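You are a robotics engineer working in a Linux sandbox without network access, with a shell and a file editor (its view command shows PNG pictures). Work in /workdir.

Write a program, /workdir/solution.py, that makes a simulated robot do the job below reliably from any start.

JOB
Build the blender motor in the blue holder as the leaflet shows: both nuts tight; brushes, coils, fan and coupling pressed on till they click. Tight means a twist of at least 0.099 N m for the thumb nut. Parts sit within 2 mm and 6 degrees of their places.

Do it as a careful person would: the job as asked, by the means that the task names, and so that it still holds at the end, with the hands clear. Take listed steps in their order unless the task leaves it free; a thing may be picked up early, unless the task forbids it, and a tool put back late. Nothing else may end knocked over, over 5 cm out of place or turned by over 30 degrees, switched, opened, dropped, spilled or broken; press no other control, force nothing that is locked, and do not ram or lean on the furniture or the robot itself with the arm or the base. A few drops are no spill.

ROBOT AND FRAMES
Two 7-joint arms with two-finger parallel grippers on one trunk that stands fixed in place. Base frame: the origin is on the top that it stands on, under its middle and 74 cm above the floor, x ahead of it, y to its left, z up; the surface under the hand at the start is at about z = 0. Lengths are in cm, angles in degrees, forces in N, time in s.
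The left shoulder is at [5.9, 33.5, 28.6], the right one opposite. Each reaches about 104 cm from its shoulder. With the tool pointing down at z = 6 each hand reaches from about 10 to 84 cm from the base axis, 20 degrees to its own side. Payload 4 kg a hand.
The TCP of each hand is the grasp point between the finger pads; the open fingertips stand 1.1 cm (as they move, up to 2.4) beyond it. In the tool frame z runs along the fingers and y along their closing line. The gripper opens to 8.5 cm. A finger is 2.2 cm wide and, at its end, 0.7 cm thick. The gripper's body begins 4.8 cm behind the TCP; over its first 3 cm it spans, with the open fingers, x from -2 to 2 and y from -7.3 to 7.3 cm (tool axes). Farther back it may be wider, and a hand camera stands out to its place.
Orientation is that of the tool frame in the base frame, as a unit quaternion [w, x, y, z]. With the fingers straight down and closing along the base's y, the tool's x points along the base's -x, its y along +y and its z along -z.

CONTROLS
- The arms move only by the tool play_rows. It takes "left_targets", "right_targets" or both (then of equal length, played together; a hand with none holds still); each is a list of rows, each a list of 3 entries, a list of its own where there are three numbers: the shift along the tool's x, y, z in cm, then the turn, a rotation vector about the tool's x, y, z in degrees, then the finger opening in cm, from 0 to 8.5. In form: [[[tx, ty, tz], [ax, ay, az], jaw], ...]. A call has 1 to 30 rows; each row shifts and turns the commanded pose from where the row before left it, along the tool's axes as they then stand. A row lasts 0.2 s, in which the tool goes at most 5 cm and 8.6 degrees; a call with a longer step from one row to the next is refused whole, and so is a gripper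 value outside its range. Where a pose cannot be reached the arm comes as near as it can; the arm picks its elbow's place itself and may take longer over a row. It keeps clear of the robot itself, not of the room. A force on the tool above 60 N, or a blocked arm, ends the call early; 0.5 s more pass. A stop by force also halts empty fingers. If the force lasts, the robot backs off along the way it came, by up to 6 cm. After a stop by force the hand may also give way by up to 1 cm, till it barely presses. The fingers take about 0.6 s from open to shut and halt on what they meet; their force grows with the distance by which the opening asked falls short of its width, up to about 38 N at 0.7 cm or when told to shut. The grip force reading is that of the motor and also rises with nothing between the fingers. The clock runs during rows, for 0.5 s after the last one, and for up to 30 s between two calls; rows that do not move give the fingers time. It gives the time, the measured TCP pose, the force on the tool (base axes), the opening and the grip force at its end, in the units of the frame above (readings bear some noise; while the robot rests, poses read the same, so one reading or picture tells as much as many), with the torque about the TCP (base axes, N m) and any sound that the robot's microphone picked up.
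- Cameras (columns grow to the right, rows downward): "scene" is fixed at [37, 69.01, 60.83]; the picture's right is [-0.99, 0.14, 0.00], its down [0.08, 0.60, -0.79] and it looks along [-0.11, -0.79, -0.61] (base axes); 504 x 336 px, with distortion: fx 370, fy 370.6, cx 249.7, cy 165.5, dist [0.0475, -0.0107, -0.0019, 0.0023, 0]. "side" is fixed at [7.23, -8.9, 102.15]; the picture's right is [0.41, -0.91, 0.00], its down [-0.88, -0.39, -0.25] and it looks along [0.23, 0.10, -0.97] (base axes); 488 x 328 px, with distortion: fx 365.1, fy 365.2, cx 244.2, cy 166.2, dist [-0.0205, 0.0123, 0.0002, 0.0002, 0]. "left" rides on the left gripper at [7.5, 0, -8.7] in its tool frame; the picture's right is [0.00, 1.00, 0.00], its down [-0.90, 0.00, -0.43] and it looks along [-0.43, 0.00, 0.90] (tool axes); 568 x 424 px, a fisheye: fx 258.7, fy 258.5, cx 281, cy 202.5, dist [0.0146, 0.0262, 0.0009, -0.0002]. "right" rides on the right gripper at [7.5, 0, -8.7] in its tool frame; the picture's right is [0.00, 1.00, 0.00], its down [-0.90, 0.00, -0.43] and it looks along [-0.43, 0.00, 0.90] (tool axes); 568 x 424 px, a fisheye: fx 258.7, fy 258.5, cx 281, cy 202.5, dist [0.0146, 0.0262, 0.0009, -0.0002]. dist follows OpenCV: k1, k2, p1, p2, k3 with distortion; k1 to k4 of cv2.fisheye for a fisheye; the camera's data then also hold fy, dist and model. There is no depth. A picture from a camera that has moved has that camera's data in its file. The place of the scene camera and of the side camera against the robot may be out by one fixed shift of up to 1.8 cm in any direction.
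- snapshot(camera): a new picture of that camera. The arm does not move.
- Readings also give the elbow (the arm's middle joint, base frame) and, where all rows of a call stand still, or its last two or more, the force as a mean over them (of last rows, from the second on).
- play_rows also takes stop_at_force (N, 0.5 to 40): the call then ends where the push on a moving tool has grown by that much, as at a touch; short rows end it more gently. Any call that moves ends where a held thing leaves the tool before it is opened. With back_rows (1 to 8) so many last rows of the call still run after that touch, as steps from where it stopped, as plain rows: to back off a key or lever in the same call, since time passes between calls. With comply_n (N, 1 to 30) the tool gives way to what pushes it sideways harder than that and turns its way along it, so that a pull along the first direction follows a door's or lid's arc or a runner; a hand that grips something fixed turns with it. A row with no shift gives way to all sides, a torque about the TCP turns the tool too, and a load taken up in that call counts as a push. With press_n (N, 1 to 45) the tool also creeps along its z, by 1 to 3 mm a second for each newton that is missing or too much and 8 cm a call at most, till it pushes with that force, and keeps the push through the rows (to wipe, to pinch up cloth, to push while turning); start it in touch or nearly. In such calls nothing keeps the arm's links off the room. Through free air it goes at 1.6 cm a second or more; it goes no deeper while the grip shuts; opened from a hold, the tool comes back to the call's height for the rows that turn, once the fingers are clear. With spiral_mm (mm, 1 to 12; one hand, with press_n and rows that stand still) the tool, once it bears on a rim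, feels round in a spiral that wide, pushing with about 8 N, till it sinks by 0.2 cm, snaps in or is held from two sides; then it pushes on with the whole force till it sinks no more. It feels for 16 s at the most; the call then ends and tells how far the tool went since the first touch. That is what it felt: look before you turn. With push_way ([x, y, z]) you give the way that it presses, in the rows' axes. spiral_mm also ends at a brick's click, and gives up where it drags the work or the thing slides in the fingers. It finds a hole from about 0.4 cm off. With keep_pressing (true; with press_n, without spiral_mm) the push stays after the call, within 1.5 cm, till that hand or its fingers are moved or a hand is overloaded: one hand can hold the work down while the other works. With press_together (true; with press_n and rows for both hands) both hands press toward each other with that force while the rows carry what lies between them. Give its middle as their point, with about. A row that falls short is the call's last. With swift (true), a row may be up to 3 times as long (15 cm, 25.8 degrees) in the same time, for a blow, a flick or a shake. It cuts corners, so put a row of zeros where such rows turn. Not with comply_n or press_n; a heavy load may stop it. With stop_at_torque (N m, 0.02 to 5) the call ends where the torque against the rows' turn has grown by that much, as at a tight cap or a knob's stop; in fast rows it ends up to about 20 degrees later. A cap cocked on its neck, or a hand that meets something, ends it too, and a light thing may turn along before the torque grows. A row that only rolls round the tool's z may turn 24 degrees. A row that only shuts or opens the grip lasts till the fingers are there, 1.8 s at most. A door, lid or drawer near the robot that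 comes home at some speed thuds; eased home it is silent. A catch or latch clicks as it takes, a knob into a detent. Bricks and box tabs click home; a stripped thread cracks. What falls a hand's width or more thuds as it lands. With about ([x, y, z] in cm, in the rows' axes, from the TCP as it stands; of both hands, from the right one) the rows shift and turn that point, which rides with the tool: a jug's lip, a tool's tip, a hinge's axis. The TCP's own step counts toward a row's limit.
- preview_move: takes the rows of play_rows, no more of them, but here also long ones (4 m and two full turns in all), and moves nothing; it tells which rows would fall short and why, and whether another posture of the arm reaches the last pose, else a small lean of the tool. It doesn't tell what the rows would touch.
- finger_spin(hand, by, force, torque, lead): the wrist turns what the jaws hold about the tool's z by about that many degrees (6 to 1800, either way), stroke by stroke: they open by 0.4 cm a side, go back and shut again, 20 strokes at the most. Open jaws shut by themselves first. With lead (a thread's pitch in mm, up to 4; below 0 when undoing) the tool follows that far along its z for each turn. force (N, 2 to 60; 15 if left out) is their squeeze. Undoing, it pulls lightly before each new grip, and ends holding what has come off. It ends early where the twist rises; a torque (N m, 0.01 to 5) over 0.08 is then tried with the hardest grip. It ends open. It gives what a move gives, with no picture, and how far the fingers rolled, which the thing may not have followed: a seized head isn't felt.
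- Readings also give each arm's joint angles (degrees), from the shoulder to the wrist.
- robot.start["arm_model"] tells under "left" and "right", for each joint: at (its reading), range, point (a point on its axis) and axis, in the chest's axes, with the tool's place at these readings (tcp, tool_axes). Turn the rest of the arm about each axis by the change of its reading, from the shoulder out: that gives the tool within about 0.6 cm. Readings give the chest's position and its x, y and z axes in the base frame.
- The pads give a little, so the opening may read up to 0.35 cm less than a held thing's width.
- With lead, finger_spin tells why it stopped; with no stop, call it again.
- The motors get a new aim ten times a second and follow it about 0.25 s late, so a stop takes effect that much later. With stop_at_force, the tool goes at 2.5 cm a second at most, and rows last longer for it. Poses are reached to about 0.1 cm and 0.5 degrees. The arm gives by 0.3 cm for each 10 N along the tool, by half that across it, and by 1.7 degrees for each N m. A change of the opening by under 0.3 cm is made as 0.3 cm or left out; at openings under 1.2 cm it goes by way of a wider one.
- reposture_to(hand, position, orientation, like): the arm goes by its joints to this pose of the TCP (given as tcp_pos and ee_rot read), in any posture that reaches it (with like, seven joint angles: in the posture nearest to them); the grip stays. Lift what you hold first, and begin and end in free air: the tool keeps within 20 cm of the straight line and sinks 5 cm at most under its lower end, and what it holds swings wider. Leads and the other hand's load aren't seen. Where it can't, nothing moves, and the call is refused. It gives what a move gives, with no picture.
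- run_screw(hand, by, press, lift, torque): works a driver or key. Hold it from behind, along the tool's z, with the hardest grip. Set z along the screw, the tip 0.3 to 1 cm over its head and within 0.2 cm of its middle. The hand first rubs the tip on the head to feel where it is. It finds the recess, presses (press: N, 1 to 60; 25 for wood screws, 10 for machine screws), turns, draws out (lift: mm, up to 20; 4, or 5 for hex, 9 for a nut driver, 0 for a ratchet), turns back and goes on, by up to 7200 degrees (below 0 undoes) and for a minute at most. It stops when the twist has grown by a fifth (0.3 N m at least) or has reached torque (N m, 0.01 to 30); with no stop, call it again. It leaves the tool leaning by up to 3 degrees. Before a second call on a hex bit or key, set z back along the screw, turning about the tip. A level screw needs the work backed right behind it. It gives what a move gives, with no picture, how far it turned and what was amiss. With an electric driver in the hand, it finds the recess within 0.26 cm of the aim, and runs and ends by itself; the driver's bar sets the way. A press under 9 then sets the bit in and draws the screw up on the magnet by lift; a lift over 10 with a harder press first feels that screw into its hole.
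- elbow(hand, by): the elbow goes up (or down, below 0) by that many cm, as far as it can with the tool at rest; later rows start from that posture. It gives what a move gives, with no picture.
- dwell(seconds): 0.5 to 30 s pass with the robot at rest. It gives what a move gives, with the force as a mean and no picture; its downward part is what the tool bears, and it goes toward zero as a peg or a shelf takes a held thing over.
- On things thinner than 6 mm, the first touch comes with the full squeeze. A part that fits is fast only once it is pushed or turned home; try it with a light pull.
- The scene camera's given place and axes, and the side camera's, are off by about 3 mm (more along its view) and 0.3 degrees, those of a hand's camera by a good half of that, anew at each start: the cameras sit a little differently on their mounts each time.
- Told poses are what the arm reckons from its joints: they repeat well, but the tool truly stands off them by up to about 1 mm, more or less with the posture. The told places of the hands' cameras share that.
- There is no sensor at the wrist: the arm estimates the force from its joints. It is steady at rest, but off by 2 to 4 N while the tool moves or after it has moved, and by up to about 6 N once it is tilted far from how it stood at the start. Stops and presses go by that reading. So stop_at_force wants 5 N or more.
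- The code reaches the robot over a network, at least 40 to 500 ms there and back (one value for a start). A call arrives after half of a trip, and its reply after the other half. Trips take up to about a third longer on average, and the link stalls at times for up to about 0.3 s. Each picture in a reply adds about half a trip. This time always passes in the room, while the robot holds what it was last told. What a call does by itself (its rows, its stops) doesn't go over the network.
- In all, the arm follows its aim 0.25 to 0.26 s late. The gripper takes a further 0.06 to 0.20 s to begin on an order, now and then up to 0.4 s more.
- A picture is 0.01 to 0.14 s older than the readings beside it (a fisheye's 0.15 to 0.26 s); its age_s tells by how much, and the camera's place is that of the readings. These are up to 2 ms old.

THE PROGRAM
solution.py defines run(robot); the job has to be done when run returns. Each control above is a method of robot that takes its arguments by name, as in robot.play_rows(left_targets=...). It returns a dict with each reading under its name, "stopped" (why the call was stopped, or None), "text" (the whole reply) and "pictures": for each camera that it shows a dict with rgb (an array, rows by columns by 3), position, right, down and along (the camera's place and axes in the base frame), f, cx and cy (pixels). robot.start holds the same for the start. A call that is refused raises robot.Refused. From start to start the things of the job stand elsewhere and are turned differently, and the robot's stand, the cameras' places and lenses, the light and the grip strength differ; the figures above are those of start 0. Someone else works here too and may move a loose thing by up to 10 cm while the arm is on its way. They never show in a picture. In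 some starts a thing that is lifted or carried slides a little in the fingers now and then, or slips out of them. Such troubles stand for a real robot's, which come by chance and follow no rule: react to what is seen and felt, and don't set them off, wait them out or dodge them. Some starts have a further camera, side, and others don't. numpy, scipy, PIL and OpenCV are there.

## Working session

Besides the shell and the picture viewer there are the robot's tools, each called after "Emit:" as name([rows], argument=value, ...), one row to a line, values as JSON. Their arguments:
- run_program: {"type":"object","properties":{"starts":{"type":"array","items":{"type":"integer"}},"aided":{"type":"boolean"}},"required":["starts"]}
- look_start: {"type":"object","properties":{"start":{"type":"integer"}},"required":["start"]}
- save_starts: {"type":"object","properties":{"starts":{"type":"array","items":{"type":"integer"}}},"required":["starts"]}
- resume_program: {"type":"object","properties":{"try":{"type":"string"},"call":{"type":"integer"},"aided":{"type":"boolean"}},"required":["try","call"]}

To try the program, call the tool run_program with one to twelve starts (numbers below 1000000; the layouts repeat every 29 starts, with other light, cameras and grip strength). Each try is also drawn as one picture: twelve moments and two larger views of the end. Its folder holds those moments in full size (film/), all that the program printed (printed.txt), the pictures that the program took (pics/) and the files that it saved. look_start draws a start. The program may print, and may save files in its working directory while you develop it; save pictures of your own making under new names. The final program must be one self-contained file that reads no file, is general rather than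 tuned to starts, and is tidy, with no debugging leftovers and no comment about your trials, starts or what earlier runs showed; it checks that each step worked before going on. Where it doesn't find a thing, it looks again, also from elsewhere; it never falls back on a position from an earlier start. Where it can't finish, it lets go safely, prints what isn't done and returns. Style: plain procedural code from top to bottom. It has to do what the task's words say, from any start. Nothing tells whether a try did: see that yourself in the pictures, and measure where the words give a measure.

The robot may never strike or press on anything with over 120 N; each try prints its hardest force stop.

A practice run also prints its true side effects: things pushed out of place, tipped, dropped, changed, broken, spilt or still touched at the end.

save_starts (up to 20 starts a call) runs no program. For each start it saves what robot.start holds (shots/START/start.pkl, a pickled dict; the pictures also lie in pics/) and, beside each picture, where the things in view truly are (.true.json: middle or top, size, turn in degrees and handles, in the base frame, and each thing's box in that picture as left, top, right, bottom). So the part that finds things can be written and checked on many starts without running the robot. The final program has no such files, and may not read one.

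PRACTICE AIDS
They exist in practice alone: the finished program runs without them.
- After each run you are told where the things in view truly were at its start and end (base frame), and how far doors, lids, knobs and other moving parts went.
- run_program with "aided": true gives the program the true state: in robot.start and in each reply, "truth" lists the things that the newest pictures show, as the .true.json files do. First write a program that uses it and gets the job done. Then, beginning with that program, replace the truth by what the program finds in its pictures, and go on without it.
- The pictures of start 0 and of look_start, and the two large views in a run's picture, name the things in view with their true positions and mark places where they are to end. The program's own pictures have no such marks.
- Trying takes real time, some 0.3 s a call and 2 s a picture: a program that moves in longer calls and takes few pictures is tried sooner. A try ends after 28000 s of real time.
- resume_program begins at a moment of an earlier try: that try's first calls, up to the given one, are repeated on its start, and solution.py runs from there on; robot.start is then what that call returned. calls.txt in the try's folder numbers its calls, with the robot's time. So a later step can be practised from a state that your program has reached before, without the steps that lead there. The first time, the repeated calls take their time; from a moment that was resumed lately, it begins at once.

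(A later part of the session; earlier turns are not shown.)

```bash
cd /workdir/dev; cat m9_job.py
```

```text
# ---------------------------------------------------------------- handling parts

# Where round its aim a hole is felt for: along the fingers' faces, and across them.
PROBES = [(0, 0), (0.11, 0), (-0.11, 0), (0.05, 0.1), (-0.05, -0.1), (-0.05, 0.1), (0.05, -0.1),
          (0.18, 0.1), (-0.18, -0.1), (-0.18, 0.1), (0.18, -0.1), (0, 0.2), (0, -0.2)]
PRESSES = (12, 18, 24, 30, 35, 40, 45)      # N, with which a part is pressed in turn till it clicks
STROKE = 70         # how far the fingers turn a nut at a time; the shaft leaves room for no more
TWIST = 0.13        # N m, which a nut must bear to count as tight


def check_grip(hand, view):
    """Follows the held part if the view shows that it has slid down in the fingers."""
    part = world['held'][hand]
    pose = view['tool'] @ part['in hand']
    lower, quality = fit(part['shape'], pose, [view], [0.03, 0.03, 0.3, 1, 1, 0.3], standing(), 14)
    drop = (pose - lower)[2, 3]
    pixels = project(view, apply(lower, part['shape']['middle'])) - project(view, apply(pose, part['shape']['middle']))
    log('slid?', (lower - pose)[:3, 3], pixels, quality)  #dbg
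    log_grip(hand, view, pose, quality)  #dbg
    if quality > SURE and drop > 0.1 and np.linalg.norm(pixels) > 1.6:
        part['pose'] = shift(z=-drop) @ pose
        part['in hand'] = inverse(view['tool']) @ part['pose']


def take(part, plan):
    """Picks a part up."""
    hand, (width, wide), hold = plan['hand'], plan['widths'], plan['twin'] @ plan['hold']
    set_jaw(hand, wide)
    travel(hand, approach(part['pose'] @ hold))
    glide(hand, part['pose'] @ hold @ shift(z=1.5 - BACK_OFF))
    views = two_views(hand)
    if not refit(part, views, usual_slack(part)):
        forget(part)
        raise Trouble('the %s is not where it was' % part['kind'])
    if mistaken(part, views):
        raise Trouble('the %s lies otherwise than it seemed' % part['kind'])
    if not all_in_place(views, part):
        raise Trouble('something near the %s has moved' % part['kind'])
    glide(hand, part['pose'] @ hold @ shift(z=-3))
    # The force reading may stop the hand once in free air.
    reached = any(glide(hand, part['pose'] @ hold, stop_at_force=7) for _ in range(2))
    if reached:
        refit(part, views + [look(hand)], np.array(usual_slack(part)) / 2, 4)
        set_jaw(hand, 0)
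    if not (reached and width - 0.5 < opening(hand) < width + 0.2):
        set_jaw(hand, wide)
        draw_back(hand, -tool(hand)[:3, 2], BACK_OFF)
        forget(part)
        raise Trouble('the fingers did not get hold of the %s' % part['kind'])
    # The closing fingers square the part up and centre it between them.
    off_aim = (inverse(tool(hand)) @ part['pose'] @ hold)[:3, 3] * [1, 0, 1]
    part.update({'in hand': frame(off_aim) @ inverse(plan['hold']), 'width': width, 'wide': wide, 'clicked': False, 'pushes': 0})
    world['held'][hand], world['clicks'] = part, 0
    draw_back(hand, Z, 1.5)


def bring(hand, goal, host=None, short=0.0):
    """Lowers the held part to a goal, or to so much short of it. If the goal lies in a host, it follows where that is seen."""
    part, origin = world['held'][hand], host or {'pose': frame()}
    place, part['goal'] = inverse(origin['pose']) @ goal, goal

    def tool_at(height, aside=0 * Z):
        return frame(aside + height * Z) @ origin['pose'] @ place @ inverse(part['in hand'])

    # The mouth is the height over the goal at which the part is still just clear of everything.
    mouth = 0.4 + next((height for height in np.arange(12, 0, -0.2)
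                        if clearance({**part, 'pose': shift(z=height) @ goal}, standing(), 0.2) < 0.15), 0)
    tolerance, rim = max(0.15, (mouth - short - 0.6) / 4) if host else 0.8, 0
    # A brush comes in from the outside, so that it does not land on the commutator.
    outward = 0.4 * unit((goal - origin['pose'])[:3, 3] * [1, 1, 0]) * (host is not None and part['kind'] == 'brush')
    travel(hand, [tool_at(max(mouth + 2, 14 - goal[2, 3]) if host else 4, outward), tool_at(0)])
    for count in (1, 3, len(PROBES)):
        glide(hand, tool_at(mouth + 0.9, outward))
        views = two_views(hand)
        check_grip(hand, views[-1])
        if host and not refit(host, views, [0.15, 0.15, 0, 0, 0, 0.5]):
            raise Trouble('the %s is not where it was' % host['kind'])
        glide(hand, tool_at(mouth, outward), stop_at_force=6)
        for along, athwart in PROBES[:count]:
            aside = along * np.cross(tool(hand)[:3, 1], Z) + athwart * tool(hand)[:3, 1]
            if aside.any() or outward.any():
                glide(hand, tool_at(mouth, aside), stop_at_force=6)
            glide(hand, tool_at(short, aside), 0.5, stop_at_force=5)
            if host and part['kind'] == 'coupling':
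                # It binds as soon as it meets the shaft, so only a push shows whether it is going on.
                press(hand, PRESSES[:2])
            left = (part['pose'] - origin['pose'] @ place)[2, 3] - short
            log_truth(part)  #dbg
            log('left', (part['pose'] - origin['pose'] @ place)[:3, 3] - short * Z, 'mouth', mouth, along, athwart)  #dbg
            # It is in if it got to the goal, or nearly there and clearly deeper than where it was stopped before.
            rim = max(rim, left)
            if left < tolerance or left < min(tolerance + 0.1, rim - 0.28):
                return
            glide(hand, tool_at(mouth, aside), 1.0)
    raise Trouble('the %s did not go in' % part['kind'])


def press(hand, forces):
    """Presses straight down with one force after the other, till something clicks, and eases off.

    The arm gives way to the side under the load. That is made up for as the force grows, and undone in the end.
    """
    start, made_up = world['aim'][hand], np.zeros((2, 3))
    for force in forces:
        if not world['clicks']:
            now = tool(hand)
            back = np.array([((start - now)[:3, 3] * [1, 1, 0]) @ now[:3, :3], rotation_between(now, start)])
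            play(hand, [back] + still(5), press_n=force, push_way=(-now[2, :3]).tolist())
            made_up += back
            if world['held'][hand]: log_truth(world['held'][hand])  #dbg
    play(hand, [-made_up / 2] * 2 + still(4), press_n=4, push_way=(-start[2, :3]).tolist())
    world['aim'][hand] = tool(hand)


def let_go(hand, expected, rise=0.0):
    """Opens the fingers, draws back and sees where the part has come to rest. Its height is known but for the rise."""
    part, world['held'][hand] = world['held'][hand], None
    log_truth(part)  #dbg
    set_jaw(hand, part['wide'] - 0.1)
    part['pose'] = expected
    draw_back(hand, -tool(hand)[:3, 2], 4)
    see_again(hand, part, rise)


def see_again(hand, part, rise):
    """Looks where a part has come to rest, unless a click has told that."""
    if not part.get('clicked'):
        views = two_views(hand)
        if not refit(part, views, [0.08, 0.08, rise, 0, 0, 3] if rise else usual_slack(part)):
            forget(part)
        all_in_place(views, part)
    log_truth(part)  #dbg


def set_down(hand, goal):
    """Leaves the held part on the mat, or the rotor in its stand."""
    part = world['held'][hand]
    in_stand = part['kind'] == 'rotor' and goal[2, 2] > 0.9
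    bring(hand, goal, world['stand'] if in_stand else None, 0.04)
    let_go(hand, goal if in_stand else shift(z=-lowest({**part, 'pose': goal})) @ goal)


def put_aside(hand):
    """Sets down what a hand is left holding: upright if that can be done, else lying, else on what is right under it."""
    part = world['held'][hand]
    hold, widths = inverse(part['in hand']), (part['width'], part['wide'])
    draw_back(hand, Z, 1.5)
    for attitude in ATTITUDES[part['kind']]:
        places = np.array(upright_places(part) if attitude[2, 2] > 0.9 else free_places(part, attitude)).reshape(-1, 1, 4, 4)
        places, _ = reachable((places @ twins(part['kind'])).reshape(-1, 4, 4), hold, 65)
        for drop in DROPS + (1.1,):
            _, goal, _ = best_stance(hand, shift(z=drop) @ places, [(hold, 1)], widths, standing(), np.inf)
            if goal is not None:
                return set_down(hand, goal)
    glide(hand, shift(z=-lowest(part)) @ world['aim'][hand], 1.0, stop_at_force=5)
    let_go(hand, part['pose'])


def reach_over(part, tips, width, sweep=0):
    """Takes a hand over a part in the motor, its fingertips to the handiest of some poses that count from the part's foot."""
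    def tool_at(tip):
        return frame(part['pose'][:3, 3], world['holder']['pose'][:3, :3]) @ tip @ shift(z=fingertips(width)) @ DOWN

    def route(tip):
        return approach(tool_at(tip)) + [tool_at(tip) @ turn(Z, yaw) for yaw in (sweep, 0, -sweep)]

    hand, tip = min(product(HANDS, tips), key=lambda option: best_posture(option[0], route(option[1]))[0]
                    + 50 * (not hand_fits(tool_at(option[1]), (width, width), standing(part))))
    set_jaw(hand, width)
    travel(hand, route(tip))
    glide(hand, tool_at(tip) @ shift(z=-3.5))
    if not refit(part, two_views(hand), [0.1, 0.1, 0.1, 0, 0, 0]):
        forget(part)
        raise Trouble('the %s is not where it was' % part['kind'])
    if not glide(hand, tool_at(tip), stop_at_force=7):
        draw_back(hand, Z, 4)
        raise Trouble('the fingers met something over the %s' % part['kind'])
    return hand


def push_home(part, other):
    """Presses a part home with the fingertips. If it is a brush, the other one may click with it."""
    over = shift(z=part['shape']['skin'][:, 2].max() + 0.4)
    if part['kind'] == 'brush':
        # The plate rocks under one brush alone. So there is a finger on each, and the one on this brush is a little lower.
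        side = np.sign(apply(inverse(world['holder']['pose']), middle(part))[1])
        hand = reach_over(part, [over @ shift(y=-side * SLOT) @ turn(X, -side * 2.5) @ turn(Z, yaw) for yaw in (0, 180)], 3.1)
    else:
        width = 1.3 if part['kind'] in ('fan', 'bearing') else 0        # these have the shaft between the fingers
        hand = reach_over(part, [over @ turn(Z, yaw) for yaw in range(0, 360, 90)], width)
    world['clicks'] = 0
    press(hand, PRESSES if part['kind'] in CLICKING else (8,))
    part['clicked'], part['pushes'] = world['clicks'] > 0, part.get('pushes', 0) + 1
    if other is not None and world['clicks'] > 1:
        other['clicked'] = True
    draw_back(hand, Z, 3)
    see_again(hand, part, 0.2)


def drag(part, goal):
    """Drags a part that cannot be gripped under the fingertips: into its pocket if it lies on the rim, else to more room."""
    plan = plan_drag(part, [(goal - part['pose'])[:3, 3] * [1, 1, 0]] if distance(part['pose'], goal) < 1.2 else ways_out(part))
    if plan:
        hand, pose, way = plan
        set_jaw(hand, 0)
        travel(hand, approach(pose))
        glide(hand, pose, stop_at_force=7)
        count, down = int(np.linalg.norm(way) / 0.3) + 1, (-pose[2, :3]).tolist()
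        play(hand, still(5), press_n=6, push_way=down)
        log_truth(part)  #dbg
        play(hand, [(way @ pose[:3, :3] / count, (0, 0, 0))] * count + still(2), press_n=6, push_way=down)
        world['aim'][hand], part['pose'] = tool(hand), frame(way) @ part['pose']
        log_truth(part)  #dbg
        draw_back(hand, Z, 3)
        log_truth(part)  #dbg


def tighten(nut):
    """Screws a nut down till it has twice running borne the twist, and ends with a stroke as hard as the fingers can make it."""
    seat = (world['holder']['pose'] - nut['pose'])[2, 3] + 9.0
    hand = reach_over(nut, [shift(z=max(seat + 0.9, 0.4)) @ turn(Z, yaw) for yaw in (0, 180)], 2.1, STROKE / 2)
    middle_of_stroke, stops = world['aim'][hand], 0

    def stroke(torque):
        glide(hand, middle_of_stroke @ turn(Z, -STROKE / 2))
        reply = act('finger_spin', hand=hand, by=STROKE, force=38, torque=torque, lead=0.8)
        log_truth(nut)  #dbg
        world['aim'][hand] = tool(hand)
        return 'twist' in str(reply['stopped'])

    for _ in range(45):
        stops = stops + 1 if stroke(TWIST) else 0
        if stops == 2:
            stroke(2 * TWIST)
            break
    nut['tight'], nut['pose'] = stops == 2, shift(z=seat) @ nut['pose']
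    glide(hand, middle_of_stroke)
    draw_back(hand, Z, 3)
    see_again(hand, nut, 0.2)


# ---------------------------------------------------------------- the job

def shift_part(part):
    """Moves a part to where it is easier to take. Returns whether there is a way."""
    plan = plan_regrip(part)
    if plan:
        take(part, plan)
        set_down(plan['hand'], plan['goal'])
    return bool(plan)


def fit_part(part, place, short):
    """Takes an upright part to its place in the motor. Returns whether there is a way."""
    kind, holder = part['kind'], world['holder']
    above = shift(z=0 if kind in CLICKING else short)
    plan = plan_move(part, holder['pose'] @ above @ place @ twins(kind), [0], 33)
    if plan:
        hand, place = plan['hand'], inverse(holder['pose'] @ above) @ plan['goal']
        take(part, plan)
        bring(hand, holder['pose'] @ above @ place, holder, short - above[2, 3])
        if kind in CLICKING and kind != 'brush':
            press(hand, PRESSES)
            log('pressed', (part['pose'] - holder['pose'] @ place)[:3, 3], world['clicks'])  #dbg
        part['clicked'], seat = kind in CLICKING and world['clicks'] > 0, holder['pose'] @ place
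        stays_up = kind in CLICKING + ('nut',) and not part['clicked']
        let_go(hand, shift(z=stays_up * max((part['pose'] - seat)[2, 3], 0)) @ seat, 0.2)
    return bool(plan)


def in_the_way(part, *but):
    """The loose parts that lie on this part, or in the holder."""
    return [other for other in loose(part, *but) if np.linalg.norm((middle(other) - middle(world['holder']))[:2]) < 5
            or (separation(other, part) < 0.15 and middle(other)[2] > middle(part)[2])]


def occupant(kind, place):
    """The part of this kind that stands at a place in the motor or just over it, or None."""
    for part in standing():
        x, y, z = (inverse(world['holder']['pose'] @ place) @ part['pose'])[:3, 3]
        if part['kind'] == kind and part['pose'][2, 2] > 0.94 and np.hypot(x, y) < 0.4 and -0.5 < z < 1.1:
            return part
    return None


def fetch(kind, place, short, *but):
    """Does the next thing that brings a loose part of this kind nearer to a place in the motor."""
    if not any(part['kind'] == kind for part in loose(*but)):
        search_bench(kind)
    parts, goal = [part for part in loose(*but) if part['kind'] == kind], world['holder']['pose'] @ place
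    if not parts:
        raise Stuck('no %s was found' % kind)
    part = min(parts, key=lambda part: distance(part['pose'], goal) - 100 * part['pose'][2, 2])
    if any(shift_part(other) for other in in_the_way(part, *but)):
        return
    if part['pose'][2, 2] > 0.94 and fit_part(part, place, short):
        return
    neighbours = sorted(loose(part, *but), key=lambda other: separation(other, part))
    if shift_part(part) or any(shift_part(other) for other in neighbours if separation(other, part) < 6):
        return
    drag(part, goal)
    forget(part)
    raise Trouble('there is no way to take the %s' % kind)


def seated(part, goal):
    """Whether a part has clicked, or else is down at its goal and has been tightened or pushed as its kind needs."""
    pushes = 2 if part['kind'] in CLICKING else int(part['kind'] == 'bearing')
    worked = part.get('tight') if part['kind'] == 'nut' else part.get('pushes', 0) >= pushes
    return part.get('clicked') or (worked and (part['pose'] - goal)[2, 3] < 0.3)


def advance(kind, place, short):
    """Does the next thing that a step of the leaflet needs. Returns whether the step is done."""
    for hand in HANDS:
        if world['held'][hand] is not None:
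            put_aside(hand)
    search_near()
    goal, part = world['holder']['pose'] @ place, occupant(kind, place)
    other = occupant(kind, turn(Z, 180) @ place) if kind == 'brush' else None
    if part is None:
        fetch(kind, place, short, other)
    elif seated(part, goal):
        part['pose'] = frame(goal[:3, 3], part['pose'][:3, :3])
        part['place'] = inverse(world['holder']['pose']) @ part['pose']
        return True
    elif kind == 'nut':
        tighten(part)
    elif kind == 'brush' and other is None:
        fetch(kind, turn(Z, 180) @ place, short, part)
    elif kind in CLICKING + ('bearing',) and part.get('pushes', 0) < 2:
        push_home(part, other)
    else:
        fetch(kind, place, short, other)
    return False


def build_step(kind, position, short):
    """Fits one part, and tries again if something goes wrong."""
    troubles = Counter()
    for _ in range(25):
        log('=== step', kind, _, 'call', CALLS[0]); save(kind, position)  #dbg
        try:
            if advance(kind, shift(*position), short):
                return
        except (Trouble, world['robot'].Refused) as trouble:
            log('TROUBLE', trouble)  #dbg
            world['failed'].append(world['errand'])
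            troubles[str(trouble)] += 1
            if troubles[str(trouble)] == 6:
                raise Stuck(trouble)
            print('Trying again, because %s.' % trouble)
    raise Stuck('the %s did not stay in its place' % kind)


def begin(robot):
    """Raises the hands and finds the things on the bench."""
    world.update(robot=robot, reading=robot.start, things=[new_thing('trunk', frame())], lost=[], inspected=[], failed=[],
                 clicks=0, held=dict.fromkeys(HANDS), jaw=dict.fromkeys(HANDS, 8.5))
    world['aim'] = {hand: tool(hand) for hand in HANDS}
    world['mount'] = {hand: inverse(tool(hand)) @ camera_pose(robot.start['pictures'][hand]) for hand in HANDS}
    for hand in HANDS:
        glide(hand, raised(hand, tool(hand), 42), 4.0)
    views = survey(STATIONS[0])
    calibrate('left', views[:len(STATIONS[0])])
    calibrate('right', views[len(STATIONS[0]):])
    find_fixtures(views)
    search_near()
    follow_up(views)
    if missing():
        follow_up(survey(STATIONS[1]))


def run(robot):
    steps, faults = list(STEPS), []
    try:
        begin(robot)
        while steps:
            build_step(*steps[0])
            steps.pop(0)
    except (Stuck, Trouble, robot.Refused) as reason:
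        faults = [str(reason)] + ['the %s is not fitted' % kind for kind, _, _ in steps]
    for hand in HANDS:
        with suppress(Trouble):
            if world['held'][hand] is not None:
                put_aside(hand)
        with suppress(Trouble):
            park(hand)
    faults += ['the %s did not click' % part['kind'] for part in world['things']
               if 'place' in part and part['kind'] in CLICKING and not part.get('clicked')]
    print('Not done: ' + '; '.join(faults) if faults else 'The motor is built.')
```

```bash
cd /workdir/dev; cat m6_find.py; cat lg.sh f.sh; cat x_drop.py
```

```text
# ---------------------------------------------------------------- finding things by their colours

# For each material the mean and the spread of: log brightness, red over green, blue over green.
COLOURS = np.float32([
    [0, 0, 0, 9, 9, 9],                         # HOLE
    [-1.6, 0, 0.03, 0.42, 0.1, 0.08],           # DARK
    [-0.8, 0.18, -0.38, 0.45, 0.17, 0.13],      # BRASS
    [-0.95, 0.5, -0.3, 0.4, 0.2, 0.13],         # COPPER
    [-0.65, 0.5, 0.02, 0.4, 0.25, 0.05],        # RED
    [-0.8, 0.62, -0.18, 0.33, 0.22, 0.12],      # ORANGE
    [-0.95, 0.38, -0.13, 0.25, 0.12, 0.05],     # BROWN
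    [-1.0, 0.02, -0.04, 0.35, 0.08, 0.07],      # IRON
    [-0.45, -0.01, 0.01, 0.35, 0.06, 0.04],     # STEEL
    [-0.15, 0, 0, 0.24, 0.035, 0.035],          # WHITE
    [-0.2, 0.02, -0.06, 0.27, 0.035, 0.035],    # CREAM
    [-0.65, -0.19, 0.25, 0.2, 0.05, 0.06],      # BLUE
    [-0.5, -0.47, 0.25, 0.24, 0.08, 0.06],      # SKY
    [-0.72, -0.28, -0.17, 0.27, 0.07, 0.05],    # MAT
])
MAT_COLOUR = np.float32([0.39, 0.55, 0.455])
BENCH = np.array([[-6, -62], [106, 62]])      # the part of the bench that is searched


def mat_colour(view):
    """The colour of the green mat in a view, which tells its exposure and its colour cast."""
    pixels = np.stack(np.meshgrid(np.arange(20, 548, 6), np.arange(4, 270, 6)), -1).reshape(-1, 2)
    eye, ways, colours = view['pose'][:3, 3], rays(view, pixels), sample(view['image'], pixels)
    spots = eye + ways * eye[2] / np.maximum(-ways[:, 2:], 1e-3)
    green = (colours[:, 1] > 1.15 * colours[:, 0]) & (colours[:, 1] > 1.03 * colours[:, 2]) & (colours[:, 1] > 0.15)
    middle_of_bench = (np.abs(spots[:, :2] - [50, 0]) < [50, 30]).all(1)
    usable = green & middle_of_bench if (green & middle_of_bench).sum() > 40 else green
    return np.median(colours[usable], 0) if usable.any() else MAT_COLOUR


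def suitability(view):
    """How well each pixel suits each material, from 0 to 1 for the likeliest."""
    if 'suitability' not in view:
        red, green, blue = np.moveaxis(view['image'] * (MAT_COLOUR / mat_colour(view)), 2, 0)
        grey = (red + green + blue) / 3
        traits = np.stack([np.log(grey + 0.03), (red - green) / (grey + 0.1), (blue - green) / (grey + 0.1)], -1)
        odds = np.stack([(1 + (((traits - row[:3]) / row[3:]) ** 2).sum(-1) / 6) ** -2.25 / row[3:].prod() ** 0.5
                         for row in COLOURS])
        view['suitability'] = np.rint(255 * odds / odds.max(0)).astype(np.uint8)
    return view['suitability'] / np.float32(255)


def cover(view, things, materials=range(14)):
    """The pixels that the things' prisms of these materials cover, with a small margin."""
    mask = np.zeros(view['image'].shape[:2], np.uint8)
    for thing in things:
        for prism, rim in zip(thing['shape']['solids'], thing['shape']['rims']):
            pixels = project(view, apply(thing['pose'], rim))
            pixels = pixels[np.linalg.norm(pixels - view['centre'], axis=1) < 1.35 * view['focal'][0]]
            if prism[8] in materials and len(pixels):
                cv2.fillConvexPoly(mask, cv2.convexHull(np.rint(pixels).astype(np.int32)), 1)
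    return cv2.dilate(mask, np.ones((3, 3), np.uint8)) > 0


def unblocked(view, things=()):
    """1 for the pixels that show neither the hand, nor these things, nor the picture's dark corners."""
    rows, columns = np.indices(view['image'].shape[:2])
    mask = np.hypot(columns - view['centre'][0], rows - view['centre'][1]) < 1.05 * view['focal'][0]
    mask &= ~cover(view, view['hand'] + list(things))
    mask[[0, 1, -2, -1]] = False
    return mask.astype(np.float32)


def bench_grid(cell, height):
    xs, ys = (np.arange(low, high, cell, dtype=np.float32) for low, high in BENCH.T)
    return np.stack(np.meshgrid(xs, ys, [height], indexing='ij'), -1)[:, :, 0]


def mean_over_views(views, maps, points):
    """The mean of the maps' values at points. A map holds a weight in its last channel; nearer views count more."""
    total = 0
    for view, values in zip(views, maps):
        seen = sample(values, project(view, points))
        nearness = np.minimum(45 ** 2 / ((points - view['pose'][:3, 3]) ** 2).sum(-1, keepdims=True), 1.5)
        weight = np.maximum(seen[..., -1:], 0) * nearness
        total = total + np.concatenate([seen[..., :-1] * weight, weight], -1)
    return total[..., :-1] / (total[..., -1:] + 0.3)


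def pattern(kind, lean):
    """What a fixture with its contents shows from above: groups of points, each with a height, a material and a weight."""
    random, groups = np.random.default_rng(0), []
    pieces = [(kind, lean, 1.0)] + [(name, shift(*place), 0.4 / len(CONTENTS[kind]) ** 0.5) for name, *place in CONTENTS[kind]]
    for name, pose, weight in pieces:
        tops = SHAPES[name]['faces'][SHAPES[name]['faces'][:, 5] > 0.5]
        tops = tops[random.permutation(len(tops))[:int(120 * weight)]]
        groups += [(apply(pose, top[:3]), int(top[6]), weight / len(tops)) for top in tops]
    half = SHAPES[kind]['half'] + 1.0
    border = apply(lean, outline(box(half[0], half[1], 0, 0, MAT)[0], half[0] / 8)[0])
    return groups + [(point, MAT, 1 / len(border)) for point in border]


def find_fixture(kind, views):
    """The place on the bench where a fixture matches the views best, and how well its edges fit there."""
    cell, margin, lean = 0.6, 50, LEANING if kind == 'leaflet' else np.eye(4)
    points, layers = pattern(kind, lean), {}
    keys = [(round(point[2]) if point[2] < 3 else 3 * round(point[2] / 3), material) for point, material, _ in points]
    for material in {material for _, material in keys}:
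        maps = [np.dstack([suitability(view)[material], view['unblocked']]) for view in views]
        for key in {key for key in keys if key[1] == material}:
            layers[key] = np.pad(mean_over_views(views, maps, bench_grid(cell, key[0]))[..., 0].astype(np.float32), margin)
    grid, options = bench_grid(cell, 0), []
    for yaw in range(0, 360, 4):
        score, steps = 0, np.rint(apply(turn(Z, yaw), [point for point, _, _ in points]) / cell).astype(int) + margin
        for (i, j, _), key, (_, _, weight) in zip(steps, keys, points):
            score += weight * layers[key][i:i + grid.shape[0], j:j + grid.shape[1]]
        options.append((score.max(), yaw, frame(grid.reshape(-1, 3)[score.argmax()]) @ turn(Z, yaw) @ lean))
    # The colours tell about where it stands and which way round; the edges decide between the turns near that.
    likeliest = max(options)[1]
    fits = [fit(SHAPES[kind], pose, views, [0.4, 0.4, 0, 0, 0, 2], world['things'])
            for _, yaw, pose in options if abs(wrap(yaw - likeliest)) < 25]
    pose, quality = max(fits, key=lambda option: option[1])  #dbg
    log('fixture', kind, max(options)[0], likeliest, '->', (pose @ inverse(lean))[:3, 3], heading(pose[:3, 0]), 'q', quality, np.array([q for _, q in fits]))  #dbg
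    return max(fits, key=lambda option: option[1])


def evidence(view, things):
    """For each material, by how much it explains each pixel better than the mat and the things do: from -1 to 1."""
    covers = np.array([cover(view, things, [material]) for material in range(len(COLOURS))])
    covers[MAT] = ~minimum_filter(covers.any(0), 9)
    values = suitability(view)
    values -= (values * covers).max(0)
    # On the white tray a pale part has no colour of its own, and shows only by its edges.
    bare = cover(view, [new_thing('tray floor', world['white tray']['pose'])]) & ~maximum_filter(covers[DARK:WHITE].any(0), 3)
    grey = cv2.GaussianBlur(view['image'].mean(2), (0, 0), 0.8)
    detail = (maximum_filter(grey, 5) - minimum_filter(grey, 5)) / (maximum_filter(grey, 5) + 0.05)
    values[STEEL, bare] = values[WHITE, bare] = np.clip(8 * detail[bare] - 0.5, -0.5, 1)
    return values * view['unblocked']


def likely_spots(kind, views):
    """The spots where the views show something of this kind's colours that no known thing explains, the clearest first."""
    cell, things = 0.3, standing()
    materials = np.unique(SHAPES[kind]['solids'][:, 8]).astype(int)
    maps = [np.dstack([evidence(view, things)[materials].max(0), view['unblocked']]) for view in views]
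    grids = np.array([bench_grid(cell, height) for height in (0.6, 1.2, 1.9)])
    relief = np.zeros(grids.shape[1:3], np.float32)
    for part in [thing for thing in things if thing['kind'] in BROAD]:
        points = apply(part['pose'], part['shape']['faces'][:, :3])
        cells = np.clip((points[:, :2] - BENCH[0]) / cell + 0.5, 0, np.array(relief.shape) - 1).astype(int)
        np.maximum.at(relief, tuple(cells.T), points[:, 2])
    grids[..., 2] += relief
    size = max(0.3, 0.3 * SHAPES[kind]['reach']) / cell
    layers = [mean_over_views(views, maps, grid)[..., 0] for grid in grids]
    scores = np.array([cv2.GaussianBlur(layer, (0, 0), size) - cv2.GaussianBlur(layer, (0, 0), 4 * size) for layer in layers])
    peaks = (scores == maximum_filter(scores, (5, 7, 7))) & (scores > 0.3)
    spots, scores = grids[peaks], scores[peaks]
    free = np.all([gap_to(thing, spots) > 0.3 for thing in things if thing['kind'] in BULKY], 0)
    return [spots[index] for index in np.argsort(-scores) if free[index]]


@lru_cache(None)
def facets(kind):
    """Some points on a part's faces, their materials, directions all round, and how much each point shows in each direction."""
    shape, random = SHAPES[kind], np.random.default_rng(0)
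    rows = shape['faces'][random.permutation(len(shape['faces']))[:240]]
    height, yaw = np.linspace(-0.99, 0.99, 100), 2.4 * np.arange(100)
    ways = np.column_stack([np.sqrt(1 - height ** 2) * np.cos(yaw), np.sqrt(1 - height ** 2) * np.sin(yaw), height])
    itself = [new_thing(kind, np.eye(4))]
    shown = np.array([np.maximum(rows[:, 3:6] @ way, 0) * ~hidden(rows[:, :3], 50 * way, itself) for way in ways])
    return rows[:, :3].astype(np.float32), rows[:, 6].astype(int), ways, shown / shown.sum(1).mean()


def colour_match(kind, poses, views, maps, things=()):
    """How well the views' evidence speaks for a part at each of the poses, where the things don't hide it: from about -1 to 1."""
    (points, materials, ways, shown), total = facets(kind), 0
    spread = points @ poses[:, :3, :3].transpose(0, 2, 1) + poses[:, None, :3, 3]
    for view, values in zip(views, maps):
        eye = view['pose'][:3, 3]
        weights = shown[(((eye - spread.mean(1))[:, None] @ poses[:, :3, :3])[:, 0] @ ways.T).argmax(1)]
        if things:
            weights = weights * ~hidden(spread.reshape(-1, 3), eye, things).reshape(weights.shape)
        pixels = np.clip(np.rint(project(view, spread)), 0, np.array(values.shape[:0:-1]) - 1).astype(int)
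        total += (values[materials, pixels[..., 1], pixels[..., 0]] * weights).sum(1)
    return total / len(views)


def shows(thing, pose, quality, views):
    """Whether a thing is at a pose where its edges match this well. If that is only fair, a part's colours have a say."""
    if thing['kind'] not in GRIPS or not SEEN < quality < SURE:
        return quality > SEEN
    things = standing(thing)
    match = colour_match(thing['kind'], pose[None], views, [evidence(view, things) for view in views], things)[0]  #dbg
    log('   colours', thing['kind'], quality, match)  #dbg
    return colour_match(thing['kind'], pose[None], views, [evidence(view, things) for view in views], things)[0] > -0.45


def floor_height(spot, things):
    """The height of what a part at this spot would rest on."""
    column = spot * [1, 1, 0] + np.arange(0.01, spot[2] + 0.5, 0.02)[:, None] * Z
    filled = np.min([gap_to(thing, column) for thing in things], 0) < 0
    return column[filled, 2].max(initial=-0.01) + 0.01


def laid_down(kind, attitude):
    """The pose in an attitude at which a part rests on the mat with its middle over the origin."""
    return frame(-apply(attitude, SHAPES[kind]['middle']) * [1, 1, 0] - Z * lowest(new_thing(kind, attitude))) @ attitude


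def best_match(kind, attitude, spot, views, maps, resting):
    """The pose near a spot at which a part's colours match best: resting in this attitude, or free and only about in it."""
    shape, random, floor = SHAPES[kind], np.random.default_rng(0), floor_height(spot, standing())
    centres = spot + 0.3 * shape['reach'] * random.normal(size=(900, 3))
    turns = Rotation.from_rotvec(random.uniform(-np.pi, np.pi, (900, 1)) * Z)
    for spread in (1, 0.7, 0.5, 0.35, 0.25, 0.15):
        poses = np.tile(np.eye(4), (len(centres), 1, 1))
        poses[:, :3, :3] = turns.as_matrix() @ attitude[:3, :3]
        poses[:, :3, 3] = centres - poses[:, :3, :3] @ shape['middle']
        if resting:
            poses[:, 2, 3] = floor - lowest(new_thing(kind, attitude))
        scores = colour_match(kind, poses, views, maps) + 0.25 * turns.apply(Z)[:, 2]
        parents = np.repeat(np.argsort(-scores)[:15], 20)
        noise = spread * random.normal(size=(300, 6)) * [1, 1, 1, not resting, not resting, 1]
        noise[::20] = 0
        centres = centres[parents] + 0.15 * shape['reach'] * noise[:, :3]
        turns = Rotation.from_rotvec(0.3 * noise[:, 3:]) * turns[parents]
    return poses[scores.argmax()]


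def outline_match(kind, attitude, spot, views, radius):
    """The pose within a radius of a spot, resting in this attitude, at which the views show most of a part's upper edges."""
    cell, edges, up = 0.1, SHAPES[kind]['edges'], attitude[2, :3]
    edges = edges[(np.abs(edges[:, 6:9] @ up) <= edges[:, 9]) & ~hidden(edges[:, :3], 50 * up, [new_thing(kind, np.eye(4))])]
    resting = shift(z=floor_height(spot, standing())) @ laid_down(kind, attitude)
    level, margin, count = apply(resting, edges[:, :3])[:, 2].mean(), 60, int(radius / cell)
    steps = cell * np.arange(-count - margin, count + margin + 1)
    grid = np.stack(np.meshgrid(spot[0] + steps, spot[1] + steps, [level], indexing='ij'), -1)[:, :, 0]
    fields, best = [], (-np.inf, None)
    for view in views:
        slope_x, slope_y = np.gradient(cv2.GaussianBlur(sample(view['image'].mean(2), project(view, grid)), (0, 0), 0.8))
        weight = sample(view['unblocked'], project(view, grid)) / (slope_x ** 2 + slope_y ** 2 + 0.012 ** 2)
        fields.append(np.dstack([slope_y ** 2 - slope_x ** 2, -2 * slope_x * slope_y]) * weight[..., None])
    for yaw in range(0, 360, 4):
        pose, score = turn(Z, yaw) @ resting, 0
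        points, tangents = apply(pose, edges[:, :3]) - level * Z, edges[:, 3:6] @ pose[:3, :3].T
        for view, field in zip(views, fields):
            ray = view['pose'][:3, 3] - [spot[0], spot[1], level]
            stencil = np.zeros((2 * margin + 1, 2 * margin + 1, 2), np.float32)
            cells = np.clip(np.rint((points - points[:, 2:] * ray / ray[2]) / cell), -margin, margin).astype(int) + margin
            x, y, _ = unit(tangents - tangents[:, 2:] * ray / ray[2]).T
            np.add.at(stencil, (cells[:, 0], cells[:, 1]), np.column_stack([x ** 2 - y ** 2, 2 * x * y]))
            score += cv2.matchTemplate(field, stencil, cv2.TM_CCORR)
        if score.max() > best[0]:
            best = score.max(), shift(*spot[:2] + cell * (np.array(np.unravel_index(score.argmax(), score.shape)) - count)) @ pose
    log('outline', kind, up, best[0] / len(edges) / len(views), best[1][:3, 3], heading(best[1][:3, 0]))  #dbg
    return best[1]


def at_rest(kind, pose, things):
    """The pose made level, and set on the floor, if it nearly is. A round part that lies is rolled till its y axis is level."""
    centre = frame(apply(pose, SHAPES[kind]['middle']))
    if kind in EITHER_WAY_UP and pose[2, 2] < 0:
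        pose = centre @ turn(pose[:3, 0], 180) @ inverse(centre) @ pose
    up = pose[2, :3]
    if kind not in TWO_FOLD and abs(up[2]) < 0.97:
        pose = pose @ turn(Z, heading(up))
    nearest = pose[:3, np.abs(pose[2, :3]).argmax()] * np.sign(pose[2, np.abs(pose[2, :3]).argmax()])
    if angle(nearest, Z) > min(11.5, 17 / SHAPES[kind]['reach']):
        return pose
    pose = centre @ turn(unit(np.cross(nearest, Z)), angle(nearest, Z)) @ inverse(centre) @ pose
    drop = lowest(new_thing(kind, pose)) - floor_height(centre[:3, 3], things)
    return shift(z=-drop) @ pose if abs(drop) < 0.15 else pose


def over_goal(part):
    """Whether a part was last seen over the place to which it was being taken."""
    return part is not None and 'goal' in part and np.linalg.norm((part['goal'] - part['pose'])[:2, 3]) < 1.5


def candidates(kinds, spot, views, maps, guess):
    """Rough poses of parts near a spot, each after its kind and before the slack for fitting it and a bonus for being likely."""
    for height in (-0.5, 0, 0.5, 1) if over_goal(guess) else ():
        yield guess['kind'], shift(z=height) @ guess['goal'], [0.12, 0.12, 0.2, 2, 2, 3], 0.12
    for kind in kinds:
        for attitude in ATTITUDES[kind]:
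            if kind in ('plate', 'bridge'):
                roughly = apply(outline_match(kind, attitude, spot, views, 2.5), SHAPES[kind]['middle'])
                pose = outline_match(kind, attitude, np.append(roughly[:2], spot[2]), views, 0.6)
            else:
                pose = best_match(kind, attitude, spot, views, maps, True)
            yield kind, pose, [0.15, 0.15, 0.05, 0, 0, 6], 0
            yield kind, best_match(kind, attitude, spot, views, maps, False), [0.1] * 3 + [4] * 3, -0.05


def mistaken(part, views):
    """Whether a pose that looks much like a part's own matches the views clearly better. If so, the part is given that pose."""
    centre, slack = frame(part['shape']['middle']), [0.05, 0.05, 0.05, 0, 0, 5]
    fits = [fit(part['shape'], part['pose'] @ centre @ spin @ inverse(centre), views, slack, standing(part), 4)
            for spin in [np.eye(4)] + LOOK_ALIKES.get(part['kind'], [])]
    pose, quality = max(fits, key=lambda option: option[1])
    if len(fits) > 1: log('alike', part['kind'], fits[0][1], max(q for _, q in fits[1:]))  #dbg
    if quality > fits[0][1] + 0.04:
        part['pose'] = at_rest(part['kind'], pose, standing(part))
    return quality > fits[0][1] + 0.04


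def recognise(kinds, spot, views, guess=None):
    """The part of one of these kinds that close views show at a spot, or None. A part guessed to be there is tried too."""
    things, best, part = standing(), 0.5, None
    if guess is not None:
        pose, quality = fit(guess['shape'], guess['pose'], views, usual_slack(guess), things)
        log('   ? guess', guess['kind'], quality)  #dbg
        if shows(guess, pose, quality, views):
            best, part = quality + 0.2, {**guess, 'pose': pose}
            part['dbg'] = 9, quality, best  #dbg
    maps = [evidence(view, things) for view in views]
    for view, values in zip(views, maps):
        eye, pixels = view['pose'][:3, 3], np.argwhere(view['unblocked'].T)
        pixels = pixels[np.linalg.norm(pixels - project(view, spot), axis=1) < 45]
        ways = rays(view, pixels)
        behind = hidden(eye + ways * (eye[2] - spot[2]) / np.maximum(-ways[:, 2:], 0.1), eye, things)
        values[:, pixels[behind, 1], pixels[behind, 0]] = 0
    for kind, pose, slack, bonus in candidates(kinds, spot, views, maps, guess):
        pose, _ = fit(SHAPES[kind], pose, views, slack, things, 6)
        pose, quality = fit(SHAPES[kind], at_rest(kind, pose, things), views, [0.05, 0.05, 0, 0, 0, 2], things, 3)
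        match = colour_match(kind, pose[None], views, maps, things)[0]
        score = 0.5 * min(match, 0.6) + quality - 0.5 * abs(clearance(new_thing(kind, pose), things)) + bonus
        log('   ?', kind, bonus, np.round(pose[2, :3], 2), apply(pose, SHAPES[kind]['middle']), 'match', match, 'q', quality, score)  #dbg
        if score > best and match > 0 and quality > SEEN:
            best, part = score, new_thing(kind, pose)
            part['dbg'] = match, quality, score  #dbg
    if part is not None:
        mistaken(part, views)
        if guess is not None and part['kind'] == guess['kind'] and distance(part['pose'], guess['pose']) < 0.4:
            return {**guess, **part}
    return part


#!/bin/bash
# lg.sh run width from-pattern lines
d=$(ls -d /workdir/runs/${1} /workdir/runs/${1}_* 2>/dev/null | head -1); grep -v '\. view' $d/log.txt | sed -n "/${3:-.}/,\$p" | awk '!/^   \./ || /TOUCH|stopped|spiral|heard/' | grep -v 'present?\|   ?\|calibrate' | sed 's/the commanded pose.*got//; s/the commanded pose is now the measured one//; s/stopped in row//; s/(\(left\|right\) hand)//; s/the force on the tool changed by as much as was asked/TOUCH/; s/array(//g; s/np.float64//; s/.push_way.: \[[^]]*\]//; s/  */ /g; s/\[ /[/g; s/ \]/]/g; s/-0\. /0 /g; s/0\. /0 /g' | head -${4:-60} | cut -c1-${2:-200}
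#!/bin/bash
# f.sh run 'sed range' width
grep -v "\. view" ../runs/$1/log.txt | sed -n "$2" | grep -v "^   ?\|^vantage\|^outline\|wider\|^slid" | sed 's/stopped in row . (.* hand): the force on the tool changed.*/TOUCH/; s/stopped in row/STOP/; s/the commanded pose.*//; s/.push_way.: \[[^]]*\]//; s/array(//g; s/stop_at_force/saf/; s/  */ /g; s/\[ /[/g; s/ \]/]/g; s/ t[0-9]* / /; s/^ \. //' | cut -c1-${3:-120}


# ---- recovery test: lets go of parts in the air on purpose
_take, _act, _build_step = take, act, build_step
DROP = {'left': None, 'armed': True, 'rng': None}
ODDS = {'long spacer': 0.25, 'short spacer': 0.25, 'nut': 0.3, 'brush': 0.15, 'coil': 0.15, 'bearing': 0.3}
def build_step(*a):
    if DROP['rng'] is None: DROP['rng'] = np.random.default_rng(int(world['robot'].start['pictures']['left']['rgb'].astype(np.int64).sum()))
    DROP['armed'] = True
    return _build_step(*a)
def take(part, plan):
    DROP['left'] = None
    _take(part, plan)
    if DROP['armed'] and DROP['rng'].random() < ODDS.get(part['kind'], 0.5):
        DROP['left'] = int(DROP['rng'].choice([1, 1, 2, 2, 3, 4]))
def act(control, **arguments):
    reply = _act(control, **arguments)
    held = [h for h in HANDS if world['held'][h] is not None]
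    if held and DROP['left'] is not None:
        DROP['left'] -= 1
        if DROP['left'] == 0:
            DROP['left'], DROP['armed'], hand = None, False, held[0]
            part = world['held'][hand]
            log('DROP', part['kind'], middle(part))
            row = lambda w: [[0, 0, 0], [0, 0, 0], float(w)]
            return _act('play_rows', **{hand + '_targets': [row(part['width'] + 0.8)] * 4 + [row(0)] * 5}) and _act('play_rows', **{hand + '_targets': [row(0)] * 5})
    return reply
```

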